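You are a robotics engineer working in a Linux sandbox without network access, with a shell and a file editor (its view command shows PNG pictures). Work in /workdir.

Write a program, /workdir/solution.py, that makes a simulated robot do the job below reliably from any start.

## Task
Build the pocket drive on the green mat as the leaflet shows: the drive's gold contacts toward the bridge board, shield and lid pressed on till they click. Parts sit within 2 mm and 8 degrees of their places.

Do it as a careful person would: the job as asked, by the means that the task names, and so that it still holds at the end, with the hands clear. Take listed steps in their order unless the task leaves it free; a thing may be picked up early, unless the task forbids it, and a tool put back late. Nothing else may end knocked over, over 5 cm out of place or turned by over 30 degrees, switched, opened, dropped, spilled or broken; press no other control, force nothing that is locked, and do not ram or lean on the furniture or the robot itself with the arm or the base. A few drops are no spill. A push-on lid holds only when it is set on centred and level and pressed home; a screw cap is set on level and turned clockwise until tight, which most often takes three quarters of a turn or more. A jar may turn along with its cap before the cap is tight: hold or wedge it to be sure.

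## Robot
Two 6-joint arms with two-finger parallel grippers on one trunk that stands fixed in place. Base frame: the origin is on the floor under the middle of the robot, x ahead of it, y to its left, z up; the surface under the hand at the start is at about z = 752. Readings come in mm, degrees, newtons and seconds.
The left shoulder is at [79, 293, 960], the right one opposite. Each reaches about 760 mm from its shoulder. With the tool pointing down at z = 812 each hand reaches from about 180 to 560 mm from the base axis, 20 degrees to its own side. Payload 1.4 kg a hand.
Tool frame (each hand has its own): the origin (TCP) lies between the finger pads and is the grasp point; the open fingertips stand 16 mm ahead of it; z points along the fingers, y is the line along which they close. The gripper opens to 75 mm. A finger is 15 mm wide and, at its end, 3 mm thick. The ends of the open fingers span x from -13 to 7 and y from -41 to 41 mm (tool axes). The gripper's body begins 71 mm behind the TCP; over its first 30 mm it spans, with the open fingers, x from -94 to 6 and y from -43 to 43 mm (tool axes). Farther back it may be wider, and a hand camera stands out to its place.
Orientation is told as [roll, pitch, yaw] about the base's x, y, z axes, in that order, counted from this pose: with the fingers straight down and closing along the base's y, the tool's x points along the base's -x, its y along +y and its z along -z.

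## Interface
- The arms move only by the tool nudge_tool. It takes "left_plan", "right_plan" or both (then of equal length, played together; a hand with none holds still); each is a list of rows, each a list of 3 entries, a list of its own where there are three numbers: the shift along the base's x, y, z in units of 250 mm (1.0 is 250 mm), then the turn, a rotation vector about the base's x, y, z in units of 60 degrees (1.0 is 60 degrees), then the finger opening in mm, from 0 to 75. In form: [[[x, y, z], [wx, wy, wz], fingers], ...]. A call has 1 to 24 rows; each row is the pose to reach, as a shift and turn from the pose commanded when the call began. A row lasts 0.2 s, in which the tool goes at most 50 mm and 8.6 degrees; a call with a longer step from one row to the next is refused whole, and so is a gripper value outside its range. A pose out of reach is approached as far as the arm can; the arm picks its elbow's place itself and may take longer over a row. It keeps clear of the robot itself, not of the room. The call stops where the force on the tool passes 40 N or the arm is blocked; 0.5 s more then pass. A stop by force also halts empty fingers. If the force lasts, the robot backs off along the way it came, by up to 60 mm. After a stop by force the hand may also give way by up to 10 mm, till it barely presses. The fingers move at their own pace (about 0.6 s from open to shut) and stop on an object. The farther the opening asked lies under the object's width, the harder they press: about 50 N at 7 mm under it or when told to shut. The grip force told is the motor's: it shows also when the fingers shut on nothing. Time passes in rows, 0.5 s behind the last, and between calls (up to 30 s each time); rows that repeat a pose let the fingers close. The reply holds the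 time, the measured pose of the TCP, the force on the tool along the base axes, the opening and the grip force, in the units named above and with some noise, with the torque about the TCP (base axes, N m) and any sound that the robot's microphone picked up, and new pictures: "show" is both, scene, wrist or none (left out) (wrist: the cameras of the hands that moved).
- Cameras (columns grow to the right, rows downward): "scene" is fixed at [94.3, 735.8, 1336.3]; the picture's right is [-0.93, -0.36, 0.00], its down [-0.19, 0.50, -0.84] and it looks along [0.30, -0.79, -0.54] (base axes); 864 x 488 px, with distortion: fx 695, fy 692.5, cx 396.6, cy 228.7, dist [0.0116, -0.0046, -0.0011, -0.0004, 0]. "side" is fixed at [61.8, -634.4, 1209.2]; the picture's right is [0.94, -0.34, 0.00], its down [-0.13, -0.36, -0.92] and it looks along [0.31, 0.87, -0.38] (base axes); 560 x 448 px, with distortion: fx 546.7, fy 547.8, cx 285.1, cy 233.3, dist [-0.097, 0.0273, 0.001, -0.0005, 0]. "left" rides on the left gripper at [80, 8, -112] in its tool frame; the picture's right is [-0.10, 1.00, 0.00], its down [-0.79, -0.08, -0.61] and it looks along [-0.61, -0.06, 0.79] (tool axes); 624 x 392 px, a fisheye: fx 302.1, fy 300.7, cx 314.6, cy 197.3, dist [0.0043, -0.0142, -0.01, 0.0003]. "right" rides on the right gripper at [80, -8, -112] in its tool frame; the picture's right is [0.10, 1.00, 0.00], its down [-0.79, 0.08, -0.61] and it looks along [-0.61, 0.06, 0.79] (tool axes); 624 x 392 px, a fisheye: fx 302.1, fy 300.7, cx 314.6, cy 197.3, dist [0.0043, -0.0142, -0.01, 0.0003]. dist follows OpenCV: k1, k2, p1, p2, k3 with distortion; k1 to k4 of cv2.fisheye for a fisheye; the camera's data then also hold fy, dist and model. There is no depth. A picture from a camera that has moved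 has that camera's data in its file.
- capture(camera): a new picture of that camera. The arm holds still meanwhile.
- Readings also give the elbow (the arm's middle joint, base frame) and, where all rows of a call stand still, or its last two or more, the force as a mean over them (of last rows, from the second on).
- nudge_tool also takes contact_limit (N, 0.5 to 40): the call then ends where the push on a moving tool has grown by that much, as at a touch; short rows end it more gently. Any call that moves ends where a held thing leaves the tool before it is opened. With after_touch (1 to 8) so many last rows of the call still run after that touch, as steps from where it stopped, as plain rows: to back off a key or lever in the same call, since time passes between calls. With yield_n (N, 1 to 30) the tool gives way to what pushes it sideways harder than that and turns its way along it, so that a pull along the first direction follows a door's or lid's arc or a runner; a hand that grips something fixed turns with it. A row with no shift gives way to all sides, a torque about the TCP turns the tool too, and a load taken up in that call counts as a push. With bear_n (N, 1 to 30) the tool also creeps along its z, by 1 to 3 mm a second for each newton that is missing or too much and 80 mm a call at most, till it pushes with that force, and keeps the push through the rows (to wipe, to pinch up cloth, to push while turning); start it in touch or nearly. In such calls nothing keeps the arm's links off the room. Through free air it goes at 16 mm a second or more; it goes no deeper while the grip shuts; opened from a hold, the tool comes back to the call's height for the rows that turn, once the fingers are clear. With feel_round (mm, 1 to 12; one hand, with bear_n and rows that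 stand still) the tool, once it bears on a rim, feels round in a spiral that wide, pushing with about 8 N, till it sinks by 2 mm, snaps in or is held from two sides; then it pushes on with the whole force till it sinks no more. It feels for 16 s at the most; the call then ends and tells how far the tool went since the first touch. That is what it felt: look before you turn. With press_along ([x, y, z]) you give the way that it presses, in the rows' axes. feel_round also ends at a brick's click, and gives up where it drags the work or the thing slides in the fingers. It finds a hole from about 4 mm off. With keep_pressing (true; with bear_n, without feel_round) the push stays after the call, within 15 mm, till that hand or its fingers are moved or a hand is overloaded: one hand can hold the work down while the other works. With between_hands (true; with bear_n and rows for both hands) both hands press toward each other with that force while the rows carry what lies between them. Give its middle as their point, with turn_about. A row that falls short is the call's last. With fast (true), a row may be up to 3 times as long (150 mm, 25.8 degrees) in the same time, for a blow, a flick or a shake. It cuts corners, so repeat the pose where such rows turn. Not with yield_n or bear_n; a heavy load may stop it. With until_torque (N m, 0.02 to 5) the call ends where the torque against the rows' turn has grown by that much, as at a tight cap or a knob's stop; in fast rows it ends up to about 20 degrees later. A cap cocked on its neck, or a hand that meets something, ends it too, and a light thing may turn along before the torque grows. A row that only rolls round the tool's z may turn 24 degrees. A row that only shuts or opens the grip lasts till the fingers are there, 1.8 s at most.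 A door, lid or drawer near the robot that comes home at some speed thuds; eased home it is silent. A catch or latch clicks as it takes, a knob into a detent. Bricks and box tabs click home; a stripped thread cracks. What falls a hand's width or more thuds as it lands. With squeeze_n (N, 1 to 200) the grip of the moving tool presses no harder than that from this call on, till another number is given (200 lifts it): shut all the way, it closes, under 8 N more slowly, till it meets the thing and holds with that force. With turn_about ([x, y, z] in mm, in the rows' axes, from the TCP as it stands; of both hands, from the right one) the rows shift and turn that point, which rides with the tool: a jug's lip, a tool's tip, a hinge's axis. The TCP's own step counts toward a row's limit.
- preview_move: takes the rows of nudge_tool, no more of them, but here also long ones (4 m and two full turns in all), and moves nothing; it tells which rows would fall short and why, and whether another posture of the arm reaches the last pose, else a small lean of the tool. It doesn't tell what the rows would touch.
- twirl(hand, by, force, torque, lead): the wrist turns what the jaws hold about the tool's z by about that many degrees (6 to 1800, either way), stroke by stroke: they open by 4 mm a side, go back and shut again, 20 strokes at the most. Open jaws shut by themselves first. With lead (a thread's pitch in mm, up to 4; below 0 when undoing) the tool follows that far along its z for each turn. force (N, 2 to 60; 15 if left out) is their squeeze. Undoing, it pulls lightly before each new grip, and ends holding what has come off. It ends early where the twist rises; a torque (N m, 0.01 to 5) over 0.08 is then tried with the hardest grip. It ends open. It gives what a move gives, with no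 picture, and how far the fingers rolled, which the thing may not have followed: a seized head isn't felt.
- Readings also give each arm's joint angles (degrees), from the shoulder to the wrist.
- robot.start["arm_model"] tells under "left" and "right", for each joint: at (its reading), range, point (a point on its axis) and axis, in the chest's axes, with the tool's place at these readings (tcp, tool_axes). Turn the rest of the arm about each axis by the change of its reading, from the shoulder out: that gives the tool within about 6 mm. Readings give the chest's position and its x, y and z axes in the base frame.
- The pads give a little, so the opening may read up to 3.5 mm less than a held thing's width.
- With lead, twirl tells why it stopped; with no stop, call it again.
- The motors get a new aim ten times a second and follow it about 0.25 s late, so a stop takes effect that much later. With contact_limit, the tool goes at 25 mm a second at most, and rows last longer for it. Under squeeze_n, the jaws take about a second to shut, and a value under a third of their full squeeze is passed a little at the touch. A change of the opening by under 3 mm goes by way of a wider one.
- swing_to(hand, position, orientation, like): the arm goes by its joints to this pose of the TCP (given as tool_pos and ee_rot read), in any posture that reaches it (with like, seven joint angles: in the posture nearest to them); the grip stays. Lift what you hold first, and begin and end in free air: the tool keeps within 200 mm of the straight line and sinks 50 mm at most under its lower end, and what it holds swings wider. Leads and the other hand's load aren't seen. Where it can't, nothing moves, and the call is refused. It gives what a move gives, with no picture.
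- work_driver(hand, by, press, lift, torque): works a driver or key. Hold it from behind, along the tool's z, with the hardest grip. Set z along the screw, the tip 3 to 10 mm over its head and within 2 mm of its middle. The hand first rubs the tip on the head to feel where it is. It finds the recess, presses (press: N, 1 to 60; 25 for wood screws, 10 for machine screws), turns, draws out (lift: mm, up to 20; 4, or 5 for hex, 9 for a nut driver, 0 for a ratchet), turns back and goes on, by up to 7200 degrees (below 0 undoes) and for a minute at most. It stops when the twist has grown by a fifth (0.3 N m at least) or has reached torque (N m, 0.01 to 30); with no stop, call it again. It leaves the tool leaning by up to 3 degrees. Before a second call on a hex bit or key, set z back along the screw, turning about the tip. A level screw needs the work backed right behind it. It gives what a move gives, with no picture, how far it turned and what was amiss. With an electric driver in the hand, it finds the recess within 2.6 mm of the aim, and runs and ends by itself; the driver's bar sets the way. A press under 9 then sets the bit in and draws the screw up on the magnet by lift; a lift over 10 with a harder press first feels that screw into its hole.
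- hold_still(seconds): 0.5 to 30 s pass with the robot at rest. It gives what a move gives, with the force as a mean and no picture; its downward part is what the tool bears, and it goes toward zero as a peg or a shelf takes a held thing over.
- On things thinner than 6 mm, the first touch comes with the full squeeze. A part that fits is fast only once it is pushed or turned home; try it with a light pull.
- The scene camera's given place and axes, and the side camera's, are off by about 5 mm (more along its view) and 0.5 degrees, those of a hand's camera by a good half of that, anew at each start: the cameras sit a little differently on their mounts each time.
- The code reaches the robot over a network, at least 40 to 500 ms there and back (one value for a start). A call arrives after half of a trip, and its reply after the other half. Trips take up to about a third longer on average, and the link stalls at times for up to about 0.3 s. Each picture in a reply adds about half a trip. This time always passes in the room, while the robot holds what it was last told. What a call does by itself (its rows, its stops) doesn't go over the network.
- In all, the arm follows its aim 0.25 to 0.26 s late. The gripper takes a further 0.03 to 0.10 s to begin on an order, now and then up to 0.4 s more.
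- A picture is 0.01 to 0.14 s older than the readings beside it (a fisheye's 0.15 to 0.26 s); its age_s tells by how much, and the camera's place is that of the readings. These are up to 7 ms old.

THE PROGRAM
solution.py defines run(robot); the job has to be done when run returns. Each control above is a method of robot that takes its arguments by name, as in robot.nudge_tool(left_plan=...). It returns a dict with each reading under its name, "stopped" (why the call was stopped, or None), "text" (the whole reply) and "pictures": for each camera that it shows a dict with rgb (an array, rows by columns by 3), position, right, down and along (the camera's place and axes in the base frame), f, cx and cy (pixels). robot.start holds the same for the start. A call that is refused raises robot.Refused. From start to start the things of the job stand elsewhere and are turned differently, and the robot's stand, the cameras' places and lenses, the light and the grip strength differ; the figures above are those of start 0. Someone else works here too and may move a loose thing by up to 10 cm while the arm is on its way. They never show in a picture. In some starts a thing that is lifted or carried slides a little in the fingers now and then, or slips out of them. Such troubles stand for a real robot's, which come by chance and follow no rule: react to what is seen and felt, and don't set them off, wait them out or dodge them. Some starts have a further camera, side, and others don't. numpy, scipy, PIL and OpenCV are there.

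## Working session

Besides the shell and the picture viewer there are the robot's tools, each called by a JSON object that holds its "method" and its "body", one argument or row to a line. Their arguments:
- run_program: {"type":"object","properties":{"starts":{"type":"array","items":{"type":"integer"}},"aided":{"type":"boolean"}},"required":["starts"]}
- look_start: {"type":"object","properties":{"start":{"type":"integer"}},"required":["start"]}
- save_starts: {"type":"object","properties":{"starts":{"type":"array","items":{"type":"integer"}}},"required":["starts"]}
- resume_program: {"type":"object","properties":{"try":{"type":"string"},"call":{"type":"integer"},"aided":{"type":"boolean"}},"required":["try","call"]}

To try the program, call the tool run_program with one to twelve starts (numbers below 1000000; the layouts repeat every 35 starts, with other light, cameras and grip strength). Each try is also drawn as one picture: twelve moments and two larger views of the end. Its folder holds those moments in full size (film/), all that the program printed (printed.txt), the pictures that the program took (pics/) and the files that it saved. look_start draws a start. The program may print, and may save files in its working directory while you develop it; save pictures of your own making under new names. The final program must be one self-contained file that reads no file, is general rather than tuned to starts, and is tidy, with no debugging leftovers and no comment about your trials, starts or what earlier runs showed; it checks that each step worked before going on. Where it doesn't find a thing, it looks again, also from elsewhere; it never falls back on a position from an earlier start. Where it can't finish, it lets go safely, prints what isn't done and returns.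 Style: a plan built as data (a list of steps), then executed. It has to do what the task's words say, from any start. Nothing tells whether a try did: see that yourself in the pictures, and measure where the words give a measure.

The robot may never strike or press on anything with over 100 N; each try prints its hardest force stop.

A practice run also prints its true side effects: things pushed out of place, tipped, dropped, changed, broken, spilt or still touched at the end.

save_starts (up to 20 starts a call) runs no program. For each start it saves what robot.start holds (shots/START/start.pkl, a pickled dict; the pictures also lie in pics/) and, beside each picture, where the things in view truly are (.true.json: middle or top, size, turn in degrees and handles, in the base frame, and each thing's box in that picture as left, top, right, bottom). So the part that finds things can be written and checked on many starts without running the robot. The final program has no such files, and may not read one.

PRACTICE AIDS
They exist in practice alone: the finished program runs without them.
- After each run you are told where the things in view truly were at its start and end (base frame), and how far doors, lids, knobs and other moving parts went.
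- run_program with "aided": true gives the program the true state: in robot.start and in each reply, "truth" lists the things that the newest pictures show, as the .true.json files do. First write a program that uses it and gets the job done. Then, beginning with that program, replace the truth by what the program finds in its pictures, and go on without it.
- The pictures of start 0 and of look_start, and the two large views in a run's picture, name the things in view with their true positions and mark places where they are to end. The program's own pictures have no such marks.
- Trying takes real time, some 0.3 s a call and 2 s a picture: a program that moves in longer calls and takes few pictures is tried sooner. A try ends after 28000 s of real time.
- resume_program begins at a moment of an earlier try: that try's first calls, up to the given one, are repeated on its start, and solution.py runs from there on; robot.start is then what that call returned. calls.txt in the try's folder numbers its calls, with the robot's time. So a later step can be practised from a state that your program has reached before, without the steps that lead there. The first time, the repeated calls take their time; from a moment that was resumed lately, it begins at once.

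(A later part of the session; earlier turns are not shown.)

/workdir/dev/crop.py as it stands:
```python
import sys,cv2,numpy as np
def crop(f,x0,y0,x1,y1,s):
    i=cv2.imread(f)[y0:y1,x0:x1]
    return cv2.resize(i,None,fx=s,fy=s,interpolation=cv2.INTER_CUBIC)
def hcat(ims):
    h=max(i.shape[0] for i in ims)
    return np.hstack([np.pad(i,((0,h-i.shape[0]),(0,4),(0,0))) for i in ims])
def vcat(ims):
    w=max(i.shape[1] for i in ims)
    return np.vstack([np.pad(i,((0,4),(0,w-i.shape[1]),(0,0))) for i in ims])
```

View /workdir/view/s1.png

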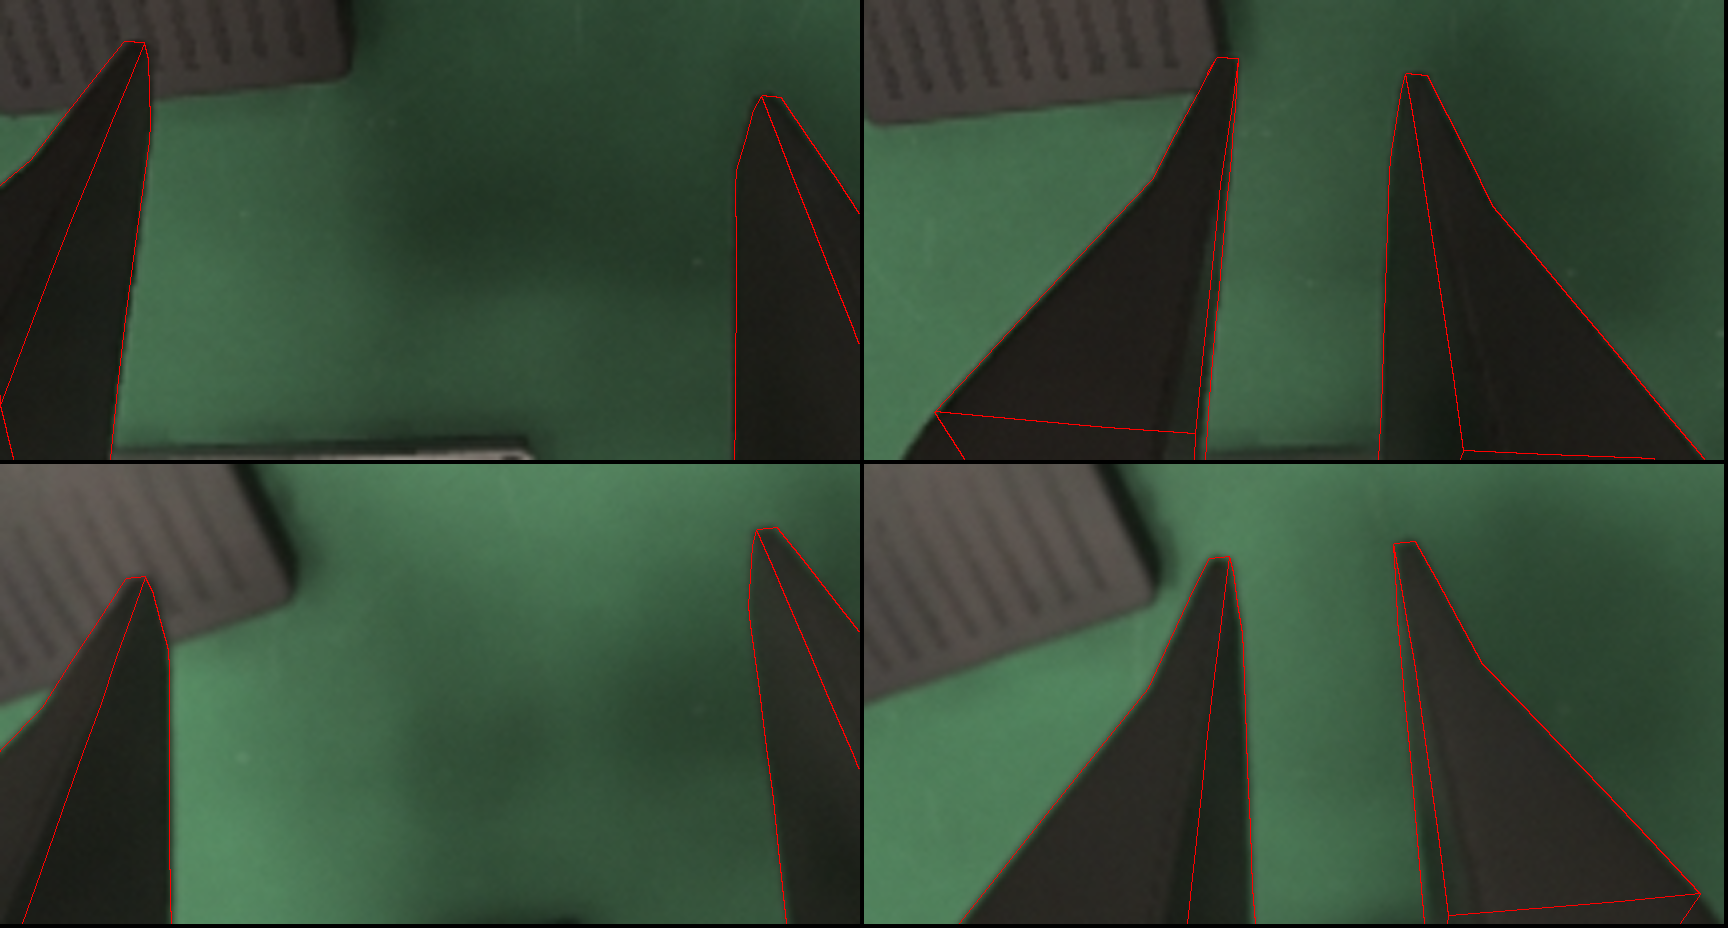

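```bash
cd /workdir && ls -la . src dev runs && wc -l src/* dev/*.py
```

```text
.:
total 48
drwxr-xr-x  9 agent agent 4096 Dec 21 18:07 .
drwxr-xr-x 22 root  root  4096 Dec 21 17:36 ..
drwxr-xr-x  2 agent agent 4096 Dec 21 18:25 dev
drwxr-xr-x  2 agent agent 4096 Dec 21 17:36 pics
drwxr-xr-x 13 agent agent 4096 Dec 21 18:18 runs
drwxr-xr-x 37 agent agent 4096 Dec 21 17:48 shots
-rw-r--r--  1 agent agent 6769 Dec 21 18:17 solution.py
drwxr-xr-x  2 agent agent 4096 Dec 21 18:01 src
drwxr-xr-x  3 agent agent 4096 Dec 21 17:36 start0
drwxr-xr-x  2 agent agent 4096 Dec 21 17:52 view

dev:
total 1192
drwxr-xr-x 2 agent agent   4096 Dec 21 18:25 .
drwxr-xr-x 9 agent agent   4096 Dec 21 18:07 ..
-rw-r--r-- 1 agent agent   6497 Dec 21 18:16 base.py
-rw-r--r-- 1 agent agent    413 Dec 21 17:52 crop.py
-rw-r--r-- 1 agent agent    916 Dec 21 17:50 e1.py
-rw-r--r-- 1 agent agent   1112 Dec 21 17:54 e2.py
-rw-r--r-- 1 agent agent   1974 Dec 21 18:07 e3.py
-rw-r--r-- 1 agent agent    272 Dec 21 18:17 e4.py
-rw-r--r-- 1 agent agent    497 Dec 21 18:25 finger.pkl
-rw-r--r-- 1 agent agent 276358 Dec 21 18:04 fit_0.pkl
-rw-r--r-- 1 agent agent 276201 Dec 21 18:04 fit_14.pkl
-rw-r--r-- 1 agent agent 276394 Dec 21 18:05 fit_19.pkl
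-rw-r--r-- 1 agent agent 276669 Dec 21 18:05 fit_31.pkl
-rw-r--r-- 1 agent agent   2760 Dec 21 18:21 geo.py
-rw-r--r-- 1 agent agent   1274 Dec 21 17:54 kin0.py
-rw-r--r-- 1 agent agent    362 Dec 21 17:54 kin1.py
-rw-r--r-- 1 agent agent   1394 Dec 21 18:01 lib.py
-rw-r--r-- 1 agent agent    947 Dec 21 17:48 list.py
-rw-r--r-- 1 agent agent    436 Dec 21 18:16 mk1.py
-rw-r--r-- 1 agent agent   1854 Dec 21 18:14 models0.py
-rw-r--r-- 1 agent agent    595 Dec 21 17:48 sheet.py
-rw-r--r-- 1 agent agent   3054 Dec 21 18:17 show_small.pkl
-rw-r--r-- 1 agent agent   1102 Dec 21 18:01 t1.py
-rw-r--r-- 1 agent agent    770 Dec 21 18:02 t2.py
-rw-r--r-- 1 agent agent    471 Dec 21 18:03 t3.py
-rw-r--r-- 1 agent agent   2006 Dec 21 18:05 t4.py
-rw-r--r-- 1 agent agent    376 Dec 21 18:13 t5.py
-rw-r--r-- 1 agent agent   1263 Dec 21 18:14 t6.py
-rw-r--r-- 1 agent agent   1860 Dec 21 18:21 t7.py

runs:
total 52
drwxr-xr-x 13 agent agent 4096 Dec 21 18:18 .
drwxr-xr-x  9 agent agent 4096 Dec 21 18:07 ..
drwxr-xr-x  3 agent agent 4096 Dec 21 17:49 003_start3
drwxr-xr-x  4 agent agent 4096 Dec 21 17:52 004_start0
drwxr-xr-x  4 agent agent 4096 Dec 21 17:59 005_start0
drwxr-xr-x  4 agent agent 4096 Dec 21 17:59 005_start14
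drwxr-xr-x  4 agent agent 4096 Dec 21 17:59 005_start19
drwxr-xr-x  4 agent agent 4096 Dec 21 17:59 005_start31
drwxr-xr-x  4 agent agent 4096 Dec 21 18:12 006_start15
drwxr-xr-x  4 agent agent 4096 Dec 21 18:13 006_start32
drwxr-xr-x  4 agent agent 4096 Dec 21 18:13 006_start7
drwxr-xr-x  4 agent agent 4096 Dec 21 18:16 007_start15
drwxr-xr-x  4 agent agent 4096 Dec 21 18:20 008_start15

src:
total 28
drwxr-xr-x 2 agent agent  4096 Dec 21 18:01 .
drwxr-xr-x 9 agent agent  4096 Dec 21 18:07 ..
-rw-r--r-- 1 agent agent  1455 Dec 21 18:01 a_geom.py
-rw-r--r-- 1 agent agent 15237 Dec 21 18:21 b_vision.py
   65 src/a_geom.py
  310 src/b_vision.py
  110 dev/base.py
   10 dev/crop.py
   21 dev/e1.py
   25 dev/e2.py
   39 dev/e3.py
    7 dev/e4.py
   41 dev/geo.py
   25 dev/kin0.py
    8 dev/kin1.py
   25 dev/lib.py
   15 dev/list.py
    5 dev/mk1.py
   36 dev/models0.py
   12 dev/sheet.py
   23 dev/t1.py
   13 dev/t2.py
   11 dev/t3.py
   40 dev/t4.py
    8 dev/t5.py
   20 dev/t6.py
   29 dev/t7.py
  898 total
```

```bash
cd /workdir && cat src/a_geom.py src/b_vision.py
```

```text
"""Builds the pocket drive: bridge board, shield, four bumpers, drive and lid go onto the lower case half."""
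import copy
import math
from dataclasses import dataclass

import cv2
import numpy as np
from scipy.spatial.transform import Rotation

cv2.setNumThreads(1)

# ---------------------------------------------------------------- poses (4 x 4, mm and degrees)

inv = np.linalg.inv
norm = np.linalg.norm


def rot(vector):
    return Rotation.from_rotvec(np.radians(vector)).as_matrix()


def pose(shift=(0, 0, 0), turn=(0, 0, 0)):
    T = np.eye(4)
    T[:3, :3] = turn if np.ndim(turn) == 2 else rot(turn)
    T[:3, 3] = shift
    return T


def flat(x, y, z, yaw=0.0):
    return pose((x, y, z), (0, 0, yaw))


def from_six(six):
    return pose(six[:3], six[3:])


def to_six(T):
    return np.r_[T[:3, 3], Rotation.from_matrix(T[:3, :3]).as_rotvec(degrees=True)]


def carry(T, points):
    return np.asarray(points, float) @ T[:3, :3].T + T[:3, 3]


def moved(T, shift):
    return pose(T[:3, 3] + shift, T[:3, :3])


def yaw_of(T):
    return math.degrees(math.atan2(T[1, 0] - T[0, 1], T[0, 0] + T[1, 1]))


def tilt_of(T):
    return math.degrees(math.acos(min(1.0, max(-1.0, T[2, 2]))))


def wrap(angle, period=360.0):
    return (angle + period / 2) % period - period / 2


def spread(*sigmas):
    """Information matrix of independent errors with these standard deviations."""
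    return np.diag(1.0 / np.square(np.array(sigmas, float)))


# ---------------------------------------------------------------- pictures and model fitting

SIDE_SHADE = 0.42


class View:
    """One picture with its lens and the camera pose that came with it."""

    def __init__(self, picture):
        self.rgb = np.ascontiguousarray(picture["rgb"][..., :3])
        self.height, self.width = self.rgb.shape[:2]
        self.focal = np.array([picture["f"], picture.get("fy", picture["f"])], float)
        self.centre = np.array([picture["cx"], picture["cy"]], float)
        self.dist = np.array(picture.get("dist", np.zeros(5)), float)
        self.fisheye = picture.get("model") == "fisheye"
        axes = np.column_stack([picture[k] for k in ("right", "down", "along")])
        self.hidden, self.smaller = None, {}
        self.told = pose(picture["position"], Rotation.from_matrix(axes).as_matrix())

    def shrunk(self, factor):
        if factor == 1:
            return self
        if factor not in self.smaller:
            small = self.smaller[factor] = copy.copy(self)
            small.width, small.height = self.width // factor, self.height // factor
            small.rgb = cv2.resize(self.rgb[:small.height * factor, :small.width * factor],
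                                   (small.width, small.height), interpolation=cv2.INTER_AREA)
            small.focal, small.centre = self.focal / factor, (self.centre + 0.5) / factor - 0.5
            if self.hidden is not None:
                small.hidden = cv2.resize(self.hidden.astype(np.float32), (small.width, small.height),
                                          interpolation=cv2.INTER_AREA) > 0.2
        return self.smaller[factor]

    def masked(self, hidden):
        """The same picture with these pixels left out of all fits."""
        other = copy.copy(self)
        other.hidden = hidden if self.hidden is None else hidden | self.hidden
        other.smaller = {}
        return other

    def _bend(self, angle):
        k, a2 = self.dist, angle * angle
        return 1 + a2 * (k[0] + a2 * (k[1] + a2 * (k[2] + a2 * k[3])))

    def _warp(self, xy):
        k1, k2, p1, p2, k3 = self.dist
        x, y = xy[..., 0], xy[..., 1]
        r2 = x * x + y * y
        gain = 1 + r2 * (k1 + r2 * (k2 + r2 * k3))
        return np.stack([x * gain + 2 * p1 * x * y + p2 * (r2 + 2 * x * x),
                         y * gain + 2 * p2 * x * y + p1 * (r2 + 2 * y * y)], -1)

    def project(self, points):
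        """Pixels of points given in the camera's frame."""
        xy, z = points[..., :2], points[..., 2]
        if self.fisheye:
            r = np.hypot(xy[..., 0], xy[..., 1]) + 1e-6
            angle = np.minimum(np.arctan2(r, z), 1.4)
            xy = xy * (angle * self._bend(angle) / r)[..., None]
        else:
            xy = self._warp(np.clip(xy / np.maximum(z, 1.0)[..., None], -1.2, 1.2))
        return xy * self.focal + self.centre

    def rays(self, pixels):
        bent = (np.asarray(pixels, float) - self.centre) / self.focal
        if self.fisheye:
            r = np.hypot(bent[..., 0], bent[..., 1]) + 1e-9
            angle = r
            for _ in range(4):
                angle = r / self._bend(angle)
            return np.concatenate([bent * (np.sin(angle) / r)[..., None], np.cos(angle)[..., None]], -1)
        xy = bent
        for _ in range(5):
            xy = xy + bent - self._warp(xy)
        return np.concatenate([xy, np.ones_like(xy[..., :1])], -1)

    def inside(self, pixels, border=2):
        u, v = pixels[..., 0], pixels[..., 1]
        ok = (u >= border) & (v >= border) & (u < self.width - border) & (v < self.height - border)
        if self.fisheye:
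            ok &= np.hypot(u - self.centre[0], v - self.centre[1]) < 0.48 * self.width
        return ok

    def on_plane(self, camera, pixels, height):
        """Where the rays of these pixels meet a level plane."""
        rays = self.rays(pixels) @ camera[:3, :3].T
        return camera[:3, 3] + rays * ((height - camera[2, 3]) / np.minimum(rays[..., 2:], -1e-3))


def rect(x0, x1, y0, y1, radius=0.0):
    x0, x1, y0, y1 = min(x0, x1), max(x0, x1), min(y0, y1), max(y0, y1)
    corners = [(x1 - radius, y1 - radius), (x0 + radius, y1 - radius),
               (x0 + radius, y0 + radius), (x1 - radius, y0 + radius)]
    steps = (0, 30, 60, 90) if radius else (0,)
    return np.array([(x + radius * math.cos(math.radians(90 * i + a)), y + radius * math.sin(math.radians(90 * i + a)))
                     for i, (x, y) in enumerate(corners) for a in steps])


def disc(x, y, radius):
    angles = np.radians(np.arange(15, 360, 30))
    return np.column_stack([x + radius * np.cos(angles), y + radius * np.sin(angles)])


@dataclass
class Block:
    """An upright prism; `top` tapers it, `hole` makes it a ring. The name's first word is its material."""
    name: str
    outline: np.ndarray
    z0: float
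    z1: float
    top: np.ndarray = None
    hole: np.ndarray = None


class Shape:
    """Blocks cut into level slices, so that drawing from the bottom up hides what has to be hidden."""

    def __init__(self, blocks):
        self.blocks = blocks
        self.names = ["ground"]
        faces = []
        levels = sorted({round(z, 3) for b in blocks for z in (b.z0, b.z1)})
        for block in blocks:
            top = block.outline if block.top is None else block.top
            rings = [(block.outline, top)] + ([] if block.hole is None else [(block.hole[::-1],) * 2])
            cuts = [z for z in levels if block.z0 - 1e-3 <= z <= block.z1 + 1e-3]
            for low, high in zip(cuts, cuts[1:]):
                for foot, head in rings:
                    under, over = (self._ring(foot + (head - foot) * (z - block.z0) / (block.z1 - block.z0), z)
                                   for z in (low, high))
                    for i in range(len(foot)):
                        quad = np.array([under[i - 1], under[i], over[i], over[i - 1]])
                        normal = np.cross(quad[1] - quad[0], quad[3] - quad[0])
                        side = round(math.atan2(normal[1], normal[0]) / (math.pi / 2)) % 4
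                        faces.append(([quad], normal / norm(normal), high, f"{block.name.split()[0]} side {side}"))
            faces.append(([self._ring(head, block.z1) for _, head in rings], np.array([0, 0, 1.0]),
                          block.z1 + 0.002, f"{block.name} top"))
        self.names += sorted({f[3] for f in faces})
        self.label = np.array([self.names.index(f[3]) for f in faces] + [0])
        stuffs = sorted({name.split()[0] for name in self.names})
        self.shading = np.array([[(SIDE_SHADE if "side" in name else 1.0) * (name.split()[0] == stuff)
                                  for stuff in stuffs] for name in self.names], np.float32)
        self.normal = np.array([f[1] for f in faces])
        self.middle = np.array([f[0][0].mean(0) for f in faces])
        self.rank = np.array([f[2] for f in faces])
        self.span = np.array([(f[0][0][:, 2].min(), f[0][0][:, 2].max()) for f in faces])
        points, self.loops, count = [], [], 0
        for face in faces:
            self.loops.append([])
            for loop in face[0]:
                points.append(self._dense(loop))
                self.loops[-1].append(slice(count, count + len(points[-1])))
                count += len(points[-1])
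        self.points = np.vstack(points)

    @staticmethod
    def _ring(outline, z):
        return np.column_stack([outline, np.full(len(outline), z)])

    @staticmethod
    def _dense(loop):
        return np.vstack([np.linspace(a, b, int(norm(b - a) / 9) + 1, endpoint=False)
                          for a, b in zip(loop, np.roll(loop, -1, 0))])

    def draw(self, view, T, box, zoom):
        """Numbers of the faces in drawing order for each sample of the box, and that order."""
        eye = inv(T)[:3, 3] - self.middle
        front = np.flatnonzero((eye * self.normal).sum(1) > 0)
        order = front[np.lexsort((-norm(eye[front], axis=1), self.rank[front]))]
        pixels = (view.project(carry(T, self.points)) - box[:2] + 0.5) * zoom - 0.5
        fixed = np.round(pixels * 16).astype(np.int32)
        canvas = np.zeros((box[3] * zoom, box[2] * zoom), np.uint16)
        for number, face in enumerate(order, 1):
            cv2.fillPoly(canvas, [fixed[s] for s in self.loops[face]], number, cv2.LINE_8, 4)
        return canvas, np.r_[-1, order]

    def cover(self, view, T, grow=0):
        canvas, _ = self.draw(view, T, np.array([0, 0, view.width, view.height]), 1)
        return cv2.dilate((canvas > 0).astype(np.uint8), np.ones((2 * grow + 1,) * 2, np.uint8)) > 0


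@dataclass
class Fit:
    T: np.ndarray
    info: np.ndarray
    misfit: float = 1.0
    seen: float = 0.0
    colours: dict = None
    cost: float = 1e9
    noise: float = 1e9


def compare(view, shape, T, blur, merge, tile, sharp):
    """Draws the shape with the face colours that suit the picture best, and gives the misfit and its slope."""
    pixels = view.project(carry(T, shape.points))
    share = view.inside(pixels).mean()
    pad = 3 + 2 * blur
    low = np.maximum(pixels.min(0) - pad, 0).astype(int)
    size = (np.minimum(pixels.max(0) + pad, (view.width, view.height)) - low).astype(int) + 1
    if share < 0.15 or size.min() < 6:
        return None
    tiles = np.maximum(np.round(size / tile), 1).astype(int)
    edge = -(-size // tiles)
    w, h = edge * tiles
    box = np.r_[low, w, h]
    zoom = 4 if w * h > 6000 or merge else 6
    canvas, order = shape.draw(view, T, box, zoom)
    used, compact = np.unique(shape.label[order], return_inverse=True)
    cells = (np.arange(h * zoom)[:, None] // zoom * w + np.arange(w * zoom) // zoom) * len(used)
    cover = np.bincount((cells + compact[canvas]).ravel(), minlength=w * h * len(used))
    cover = cover.reshape(h, w, -1).astype(np.float32) / zoom ** 2
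    if len(used) < 2:
        return None
    shading = shape.shading[used]
    shading = shading[:, shading.any(0)]
    if merge:
        cover, shading = cover @ shading, np.eye(shading.shape[1], dtype=np.float32)
    cover = cv2.GaussianBlur(cover, (0, 0), math.hypot(blur, sharp))

    u, v = np.meshgrid(np.arange(w) + low[0], np.arange(h) + low[1])
    valid = view.inside(np.dstack([u, v]))
    u, v = np.minimum(u, view.width - 1), np.minimum(v, view.height - 1)
    if view.hidden is not None:
        valid &= ~view.hidden[v, u]
    mass = cv2.GaussianBlur(valid.astype(np.float32), (0, 0), blur)
    image = cv2.GaussianBlur(view.rgb[v, u] * valid[..., None].astype(np.float32), (0, 0), blur)
    image /= np.maximum(mass, 1e-3)[..., None]
    du, dv = (cv2.Sobel(cover, -1, i, 1 - i, ksize=1, scale=0.5) for i in (1, 0))
    near = np.einsum("ijk,ijk->ij", du, du) + np.einsum("ijk,ijk->ij", dv, dv) > (0.012 / (blur + 1)) ** 2
    weight = near * valid * np.clip(2 * mass - 1, 0, 1)
    if weight.sum() < 40:
        return None

    # Each pixel moves with the point of the uppermost face around it.
    uppermost = cv2.dilate(canvas[zoom // 2::zoom, zoom // 2::zoom], np.ones((5, 5), np.uint8))
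    face = order[uppermost][near]
    eye = inv(T)
    rays = view.rays(np.column_stack([u[near], v[near]])) @ eye[:3, :3].T
    slant = np.minimum((rays * shape.normal[face]).sum(1), -1e-4)
    z = eye[2, 3] + rays[:, 2] * ((shape.middle[face] - eye[:3, 3]) * shape.normal[face]).sum(1) / slant
    z = np.where(face < 0, shape.span.mean(), np.clip(z, *shape.span[face].T))
    points = eye[:3, 3] + rays * ((z - eye[2, 3]) / np.minimum(rays[:, 2], -1e-3))[:, None]
    seen_at = carry(T, points)
    origin = view.project(seen_at)
    shifts = np.stack([view.project(seen_at + 0.01 * T[:3, k]) - origin for k in range(3)], 1) * 100
    flow = np.zeros((h, w, 2, 6), np.float32)
    flow[near] = np.concatenate([shifts.transpose(0, 2, 1),
                                 np.radians(np.cross(points[:, None], shifts.transpose(0, 2, 1)))], -1)

    def split(a):
        a = a.reshape(tiles[1], edge[1], tiles[0], edge[0], -1).transpose(0, 2, 1, 3, 4)
        return a.reshape(tiles.prod(), edge.prod(), -1)

    busy = split(weight).sum((1, 2)) > 3
    A, du, dv, image, flow, base = (split(a)[busy].astype(np.float32) for a in (cover, du, dv, image, flow, weight))
    weight = base
    ridge, slack = (np.eye(n, dtype=np.float32) for n in shading.shape)
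    for _ in range(2):
        Aw = (A * weight).transpose(0, 2, 1)
        gram, pull = Aw @ A, Aw @ image
        mean = (image * weight).sum((0, 1)) / weight.sum()
        shaded = shading @ np.linalg.solve(shading.T @ gram.sum(0) @ shading + 0.1 * slack,
                                           shading.T @ pull.sum(0) + 0.1 * mean)
        overall = np.linalg.solve(gram.sum(0) + ridge, pull.sum(0) + shaded)
        colours = np.linalg.solve(gram + 3 * ridge, pull + 3 * overall)
        rest = image - A @ colours
        scatter = (rest * weight).reshape(-1, 3).T @ rest.reshape(-1, 3) / weight.sum()
        white = np.linalg.cholesky(inv(scatter + np.eye(3) * (1 + 0.03 * np.trace(scatter)))).astype(np.float32)
        weight = base / (1 + np.square(rest @ white).sum(-1, keepdims=True) / 8)
    colours, odd = colours @ white, rest @ white
    slope = -((du @ colours)[..., None] * flow[:, :, None, :6] + (dv @ colours)[..., None] * flow[:, :, None, 6:])
    slope = slope.reshape(len(A), -1, 18)
    slope -= A @ np.linalg.solve(gram + 3 * ridge, Aw @ slope)
    slope = slope.reshape(-1, 6)
    scaled = slope * np.repeat(weight.ravel(), 3)[:, None] / (12 * (blur ** 2 + sharp ** 2))
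    plain = image - (image * base).sum(1, keepdims=True) / base.sum(1, keepdims=True)
    fit = Fit(T, (scaled.T @ slope).astype(float),
              misfit=float(np.sqrt((rest ** 2 * base).sum() / (plain ** 2 * base).sum())),
              seen=float(share * base.sum() / near.sum()),
              colours={} if merge else {shape.names[k]: (c, float(n)) for k, c, n in zip(used, overall, (A * base).sum((0, 1)))},
              noise=float(np.sqrt((rest ** 2 * base).sum() / base.sum() / 3)))
    return fit, (scaled.T @ odd.ravel()).astype(float)


def refine(view, shape, guess, prior, reach=2, tile=24, start=None, fine=True):
    """Pose of the shape in the camera's frame.

    `prior` tells how firmly the guess holds, in the shape's axes; `reach` is how many pixels it may be off.
    """
    T, fit = guess if start is None else start, None
    stages = [(k, 1.0, True) for k in (8, 4, 2, 1) if 2 * k <= reach] + [(1, 0.6, False)] * fine
    for factor, blur, merge in stages:
        small = view.shrunk(factor)
        for _ in range(8):
            result = compare(small, shape, T, blur, merge, 2 * tile if merge else tile, 0.4 + 0.5 / factor)
            if result is None:
                if factor == 1:
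                    return None
                break
            fit, pull = result
            step = np.linalg.solve(fit.info + prior, pull - prior @ to_six(inv(guess) @ T))
            change = np.abs(small.project(carry(T @ from_six(step), shape.points[::7]))
                            - small.project(carry(T, shape.points[::7]))).max()
            T = T @ from_six(step * min(1.0, 2.5 / max(change, 1e-6)))
            if change < (0.3 if merge else 0.1):
                break
    fit.T = T
    return fit
```

```bash
cd /workdir && cat dev/base.py dev/lib.py dev/geo.py dev/models0.py
```

```text
import math, time, pickle
import numpy as np, cv2
from scipy.spatial.transform import Rotation as Rot
R0=np.diag([-1.,1.,-1.])
def rpy(r): return Rot.from_euler('xyz',r,degrees=True).as_matrix()@R0
def torpy(R): return Rot.from_matrix(R@R0.T).as_euler('xyz',degrees=True)
LOG=[]
class Arm:
    def __init__(s,robot,h):
        s.r=robot; s.h=h; st=robot.start
        s.p=np.array(st[h+'_tool_pos']); s.R=rpy(st[h+'_ee_rot']); s.g=75.; s.last=st
    def note(s,tag,rep):
        s.last=rep
        h=s.h
        LOG.append(dict(tag=tag,hand=h,cmd_p=s.p.copy(),cmd_R=s.R.copy(),rep={k:v for k,v in rep.items()}))
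        if 0: print(tag,"t",rep['clock'],'cmd',s.p.round(1),torpy(s.R).round(1),'got',rep[h+'_tool_pos'],rep[h+'_ee_rot'],'F',rep[h+'_force'],'w',rep[h+'_gripper_width'],rep[h+'_grip_force'],'q',rep[h+'_joint angles'],rep['stopped'])
    def go(s,p=None,e=None,g=None,tag='go',step=40,hold=0,show=None,R=None,**kw):
        p=s.p if p is None else np.array(p,float); R=(s.R if e is None else rpy(e)) if R is None else R
        if g is not None: s.g=g
        d=p-s.p; w=Rot.from_matrix(R@s.R.T).as_rotvec(degrees=True)
        n=max(1,int(np.ceil(max(np.linalg.norm(d)/step,np.linalg.norm(w)/8))))
        m=int(np.ceil(n/(24-hold)))
        for j in range(m):
            k=int(np.ceil(n/m))
            rows=[[list(d/m*i/k/250),list(w/m*i/k/60),s.g] for i in range(1,k+1)]
            if j==m-1: rows+=[rows[-1]]*hold
            a={s.h+'_plan':rows}
            if show and j==m-1: a['show']=show
            rep=s.r.nudge_tool(**a,**kw)
        s.p=p; s.R=R
        s.note(tag,rep)
        return rep
    def snap(s,tag='snap',cam=None):
        rep=s.r.capture(camera=cam or s.h)
        LOG.append(dict(tag=tag,hand=s.h,cmd_p=s.p.copy(),cmd_R=s.R.copy(),rep=dict(rep)))
        return rep
def dump(): pickle.dump(LOG,open('log.pkl','wb'))
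def truth(st,name): return [t for t in st['truth'] if t['name']==name]
def Rx(a): c,s=math.cos(math.radians(a)),math.sin(math.radians(a)); return np.array([[1,0,0],[0,c,-s],[0,s,c]])
def Ry(a): c,s=math.cos(math.radians(a)),math.sin(math.radians(a)); return np.array([[c,0,s],[0,1,0],[-s,0,c]])
def Rz(a): c,s=math.cos(math.radians(a)),math.sin(math.radians(a)); return np.array([[c,-s,0],[s,c,0],[0,0,1]])
LIM=np.array([[-148,173],[-88,118],[2,175],[-88,88],[2,178],[-118,118]],float)
TOOL=np.array([44.,0,166.3]); SG={'left':1,'right':-1}
def fk(h,q,par=(20,264,252.24,13.76,74,44,166.3)):
    s=SG[h]; A=Rz(-s*q[0]); b=q[1]+q[2]+q[3]
    W=np.array([60,300*s,960.])+A@(np.array([par[0],0,0])+Ry(q[1])[:,2]*par[1]+Ry(q[1]+q[2]-par[3])[:,2]*par[2]+Ry(b)[:,2]*par[4])
    R=A@Ry(b-180)@Rx(s*(q[4]-90))@Rz(s*q[5])@R0
    return W+R@np.array([par[5],0,par[6]]),R
def ik(h,p,R):
    s=SG[h]; W=np.array(p)-R@TOOL-[60,300*s,960]
    phi=math.degrees(math.atan2(W[1],W[0])); M=Rz(-phi)@R@R0
    b,q5,q6=Rot.from_matrix(M).as_euler('YXZ',degrees=True); b+=180
    r=math.hypot(W[0],W[1])-20-74*math.sin(math.radians(b)); z=W[2]-74*math.cos(math.radians(b))
    c=(r*r+z*z-264**2-252.24**2)/(2*264*252.24)
    if abs(c)>0.995: return None
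    e=math.acos(c); q2=math.degrees(math.atan2(r,z)-math.atan2(252.24*math.sin(e),264+252.24*math.cos(e))); q3=math.degrees(e)+13.76
    return np.array([-s*phi,q2,q3,b-q2-q3,90+s*q5,s*q6])
def margin(h,p,R):
    q=ik(h,p,R)
    return -1 if q is None else min((q-LIM[:,0]).min(),(LIM[:,1]-q).min(),q[2]-25)
def q6(rep,h): return np.delete(rep[h+'_joint angles'],2)
CAMP={'left':np.array([80,8,-112.]),'right':np.array([80,-8,-112.])}
def spheres(h,p,R):
    loc=[(0,0,5,14),(-8,0,-20,25),(-20,0,-50,42),(-15,0,-85,48),(-70,0,-85,48),(-44,0,-130,40),(-44,0,-170,45),(80,CAMP[h][1],-118,24),(50,0,-128,12),(20,0,-138,12)]
    return np.array([np.r_[p+R@l[:3],l[3]] for l in loc])
def gap(A,B): return (np.linalg.norm(A[:,None,:3]-B[None,:,:3],axis=2)-A[:,None,3]-B[None,:,3]).min()
def show_pose(H,V,d,point,dist,rng,extra=None,near=None):
    """d: direction from the point to the camera in the holder's tool frame"""
    from scipy.optimize import minimize
    d=np.array(d,float); d/=np.linalg.norm(d); best=None
    def build(x):
        ph,Rh=fk(H,x[:6]); P=ph+Rh@point
        ray=np.array([-0.42+x[7]*.003,x[8]*.01,1.]); ray/=np.linalg.norm(ray)
        want=-Rh@d
        Rv=Rot.from_rotvec(want*np.radians(x[6])).as_matrix()@Rot.align_vectors([want],[R0@ray])[0].as_matrix()@R0
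        return ph,Rh,P-Rv@(CAMP[V]+ray*dist),Rv
    def cost(x):
        ph,Rh,pv,Rv=build(x); A=spheres(H,ph,Rh); B=spheres(V,pv,Rv)
        if extra is not None: A=np.vstack([A,[np.r_[ph+Rh@e[:3],e[3]] for e in extra]])
        m=min(margin(H,ph,Rh),margin(V,pv,Rv))
        c=max(0,10-m)*5+max(0,10-gap(A,B))*3
        for S in (A,B): c+=max(0,830-(S[:,2]-S[:,3]).min())+max(0,230-(S[:,0]-S[:,3]).min())+max(0,(S[:,0]+S[:,3]).max()-600)
        c+=(x[7]**2+x[8]**2/4)/200+(Rh[2,2]+1)**2+(Rv[2,2]+1)**2+abs(ph[1])/100+max(0,ph[2]-1050)/50
        if m>0:
            qv=ik(V,pv,Rv)
            for dq in (4,8,15,25): c+=max(0,10-gap(A,spheres(V,*fk(V,qv-[dq,0,0,0,0,0]))))
        return c
    for k in range(14):
        xs=[np.r_[rng.uniform(0,50),rng.uniform(-10,50),rng.uniform(50,130),rng.uniform(-60,70),rng.uniform(20,160),rng.uniform(-110,110),rng.uniform(-180,180),0,0] for _ in range(150)]
        r=minimize(cost,min(xs,key=cost),method='Nelder-Mead',options=dict(maxfev=700,adaptive=True))
        if best is None or r.fun<best.fun: best=r
        if best.fun<1.2: break
    return best.fun,build(best.x)
def goq(a,p,R,tag='goq',show=None):
    q0=ik(a.h,a.p,a.R); q1=ik(a.h,p,R); n=int(max(abs(q1-q0).max()/4,np.linalg.norm(p-a.p)/25))+1
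    P=[fk(a.h,q0+(q1-q0)*i/n) for i in range(1,n+1)]
    for i in range(0,n,24):
        rows=[[list((pp-a.p)/250),list(Rot.from_matrix(RR@a.R.T).as_rotvec(degrees=True)/60),a.g] for pp,RR in P[i:i+24]]
        rep=a.r.nudge_tool(**{a.h+'_plan':rows}); a.p,a.R=P[i:i+24][-1]
        if 'reach' in rep['text'] or rep['stopped']:
            print(tag,a.h,'short',rep['stopped'],[l for l in rep['text'].split('\n') if 'reach' in l][:1]); a.p=np.array(rep[a.h+'_tool_pos']); a.R=rpy(rep[a.h+'_ee_rot']); return False
    a.note(tag,rep); return True
def present(Ha,Va,poses,tag):
    for ph,Rh,pv,Rv in poses:
        qv=ik(Va.h,pv,Rv); qo=qv.copy(); qo[0]-=45
        q=ik(Va.h,Va.p,Va.R); q[0]=min(q[0],qo[0]); goq(Va,*fk(Va.h,q))
        goq(Ha,ph,Rh)
        goq(Va,*fk(Va.h,qo)); goq(Va,pv,Rv)
        Va.go(hold=2,tag=tag,show='wrist')
        goq(Va,*fk(Va.h,qo))
import sys,os,glob,pickle,json,time
os.environ.setdefault('OPENBLAS_NUM_THREADS','1')
for _f in sorted(glob.glob('/workdir/src/[a-z]_*.py')): exec(compile(open(_f).read(),_f,'exec'))
sys.path.insert(0,'/workdir/dev')
from crop import hcat,vcat
def loadpic(path):
    path=path[:-4] if path.endswith('.png') else path
    d=json.load(open(path+'.json')); d['rgb']=cv2.imread(path+'.png')[...,::-1]
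    return View(d)
def overlay(view,items,s=5,pad=10,box=None,plain=False):
    px=np.vstack([view.project(carry(T,sh.points)) for sh,T in items])
    lo=np.maximum(px.min(0)-pad,0).astype(int); hi=np.minimum(px.max(0)+pad,(view.width,view.height)).astype(int)
    if box is not None: lo,hi=np.array(box[:2]),np.array(box[2:])
    im=cv2.resize(view.rgb[lo[1]:hi[1],lo[0]:hi[0],::-1],None,fx=s,fy=s,interpolation=cv2.INTER_CUBIC)
    if plain: return im
    for sh,T in items:
        c,o=sh.draw(view,T,np.r_[lo,hi-lo],s); l=sh.label[o][c]
        e=np.zeros(l.shape,bool); e[:-1]|=l[1:]!=l[:-1]; e[:,:-1]|=l[:,1:]!=l[:,:-1]
        im[e]=(0,0,255)
    return im
def rectify(view,T,x0,x1,y0,y1,z,s):
    X,Y=np.meshgrid(np.arange(x0,x1,1/s)+.5/s,np.arange(y1,y0,-1/s)-.5/s)
    px=view.project(carry(T,np.dstack([X,Y,np.full_like(X,z)]))).astype(np.float32)
    return cv2.remap(view.rgb[...,::-1],px[...,0],px[...,1],cv2.INTER_CUBIC)
np.set_printoptions(suppress=True,precision=2,linewidth=170)
from lib import *
import lib
_s=open('/workdir/src/b_vision.py').read(); _s=_s[_s.index('def compare('):_s.index('def refine(')]
_s=_s.replace('def compare(','def compare_locals(').replace('    return fit, (scaled.T @ odd.ravel()).astype(float)','    return locals()')
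exec(_s)
def cover_of(L,shape,T):
    view,box,zoom,w,h=L['view'],L['box'],L['zoom'],L['w'],L['h']
    canvas,order=shape.draw(view,T,box,zoom)
    names=[L['shape'].names[k] for k in L['used']]; n=len(names)
    m=np.array([names.index(x) if x in names else n for x in shape.names])
    cells=(np.arange(h*zoom)[:,None]//zoom*w+np.arange(w*zoom)//zoom)*(n+1)
    c=np.bincount((cells+m[shape.label[order]][canvas]).ravel(),minlength=w*h*(n+1)).reshape(h,w,-1).astype(np.float32)/zoom**2
    c=c[...,:n]/np.maximum(c[...,:n].sum(2,keepdims=True),1e-3)
    return L['split'](cv2.GaussianBlur(c,(0,0),math.hypot(L['blur'],L['sharp'])))[L['busy']]
def fit_geometry(build,P,free,obs,groups,iters=6,d=0.2,tile=24,sig=2.0,verbose=True,blur=0.6):
    """build(P,arg)->blocks; obs: (view,arg,group); groups: name->dict(T,T0,prior)"""
    P=dict(P); P0=dict(P); G=list(groups); n=len(free)
    for it in range(iters):
        N=n+6*len(G); H=np.zeros((N,N)); g=np.zeros(N); mis=[]; cache={}
        def shp(arg,k=None,s=0):
            if (arg,k,s) not in cache: cache[arg,k,s]=Shape(build({**P,k:P[k]+s*d} if k else P,arg))
            return cache[arg,k,s]
        for view,arg,gn in obs:
            T=groups[gn]['T']; L=compare_locals(view,shp(arg),T,blur,False,tile,0.9)
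            if L is None: continue
            mis.append(L['fit'].misfit)
            J=np.stack([(cover_of(L,shp(arg,k,1),T)-cover_of(L,shp(arg,k,-1),T))@L['colours']/(2*d) for k in free],-1)
            J=J.reshape(len(J),-1,3*n); J-=L['A']@np.linalg.solve(L['gram']+3*L['ridge'],L['Aw']@J)
            J=np.hstack([J.reshape(-1,n),L['slope']]).astype(float); Jw=J*np.repeat(L['weight'].ravel(),3)[:,None]/14
            ix=np.r_[np.arange(n),n+6*G.index(gn)+np.arange(6)]
            H[np.ix_(ix,ix)]+=Jw.T@J; g[ix]+=Jw.T@L['odd'].ravel()
        for i,k in enumerate(free): H[i,i]+=1/sig**2+10; g[i]-=(P[k]-P0[k])/sig**2
        for i,gn in enumerate(G):
            s=slice(n+6*i,n+6*i+6); gr=groups[gn]; H[s,s]+=gr['prior']; g[s]-=gr['prior']@to_six(inv(gr['T0'])@gr['T'])
        x=np.linalg.solve(H,g); x*=min(1.3,1.0/max(abs(x[:n]).max(),1e-6))
        for i,k in enumerate(free): P[k]+=x[i]
        for i,gn in enumerate(G): groups[gn]['T']=groups[gn]['T']@from_six(x[n+6*i:n+6*i+6])
        if verbose and it in (0,iters-1): print(it,'misfit %.3f'%np.mean(mis),'step %.2f'%abs(x[:n]).max())
    sd=np.sqrt(np.diag(inv(H)))[:n]
    print(' '.join(f'{k}={P[k]:.2f}±{s:.2f}' for k,s in zip(free,sd)))
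    return P
from lib import *
CP=dict(floor=1.5,rim=4.5,wall=1.9,rad=3.0,fh=3.0,ft=1.2,xa=-39.1,xb=17.4,xc=31.1,yf=16.5,px=42.3,py=19.0,sr=2.9,sh=3.0,pr=1.4,ph=7.5,qx=50.5,qy=27.5,qr=2.4,qt=1.2,qh=12.0)
def case_blocks(**kw):
    p=type('P',(),{**CP,**kw})
    X,Y=55-p.wall,32-p.wall
    out=rect(-55,55,-32,32,p.rad)
    B=[Block('case',out,0,p.floor),Block('case',out,p.floor,p.rim,hole=rect(-X,X,-Y,Y,max(p.rad-p.wall,.3)))]
    for s in (1,-1):
        B+=[Block('case',rect(-X,p.xa+p.ft,s*p.yf,s*(p.yf-p.ft)),p.floor,p.fh),Block('case',rect(p.xb-p.ft,p.xc+p.ft,s*p.yf,s*(p.yf-p.ft)),p.floor,p.fh)]
        B+=[Block('case',rect(x,x+p.ft,s*p.yf,s*Y),p.floor,p.fh) for x in (p.xa,p.xb-p.ft,p.xc)]
        B+=[Block('case',disc(p.px,s*p.py,p.sr),p.floor,p.sh),Block('case',disc(p.px,s*p.py,p.pr),p.sh,p.ph),
            Block('case',disc(p.qx,s*p.qy,p.qr),p.floor,p.qh,top=disc(p.qx,s*p.qy,p.qt))]
    return B
def dataset(s):
    d=f'/workdir/runs/005_start{s}'
    log=pickle.load(open(d+'/log.pkl','rb'))
    out=[]
    for h in ('right','left'):
        fs=sorted(glob.glob(f'{d}/pics/*_{h}.png'))[1:]
        ls=[l for l in log if l['tag']=='pose' and l['hand']==h]
        vs=[loadpic(f) for f in fs]
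        dark=np.percentile(np.array([v.rgb.max(2) for v in vs]),70,axis=0)<75
        dark[:130]=0
        m=cv2.dilate(dark.astype(np.uint8),np.ones((7,7),np.uint8))>0
        for v,l in zip(vs,ls): out.append((h,v.masked(m),l))
    return out
def tagged(run):
    d=f'/workdir/runs/{run}'
    log=pickle.load(open(d+'/log.pkl','rb'))
    out=[]
    for h in ('right','left'):
        fs=sorted(glob.glob(f'{d}/pics/*_{h}.png'))[1:]
        ls=[l for l in log if l['tag']!='start' and l['hand']==h and h in l['rep'].get('pictures',{})]
        assert len(fs)==len(ls),(len(fs),len(ls))
        out+=[(h,loadpic(f),l) for f,l in zip(fs,ls)]
    return out
```

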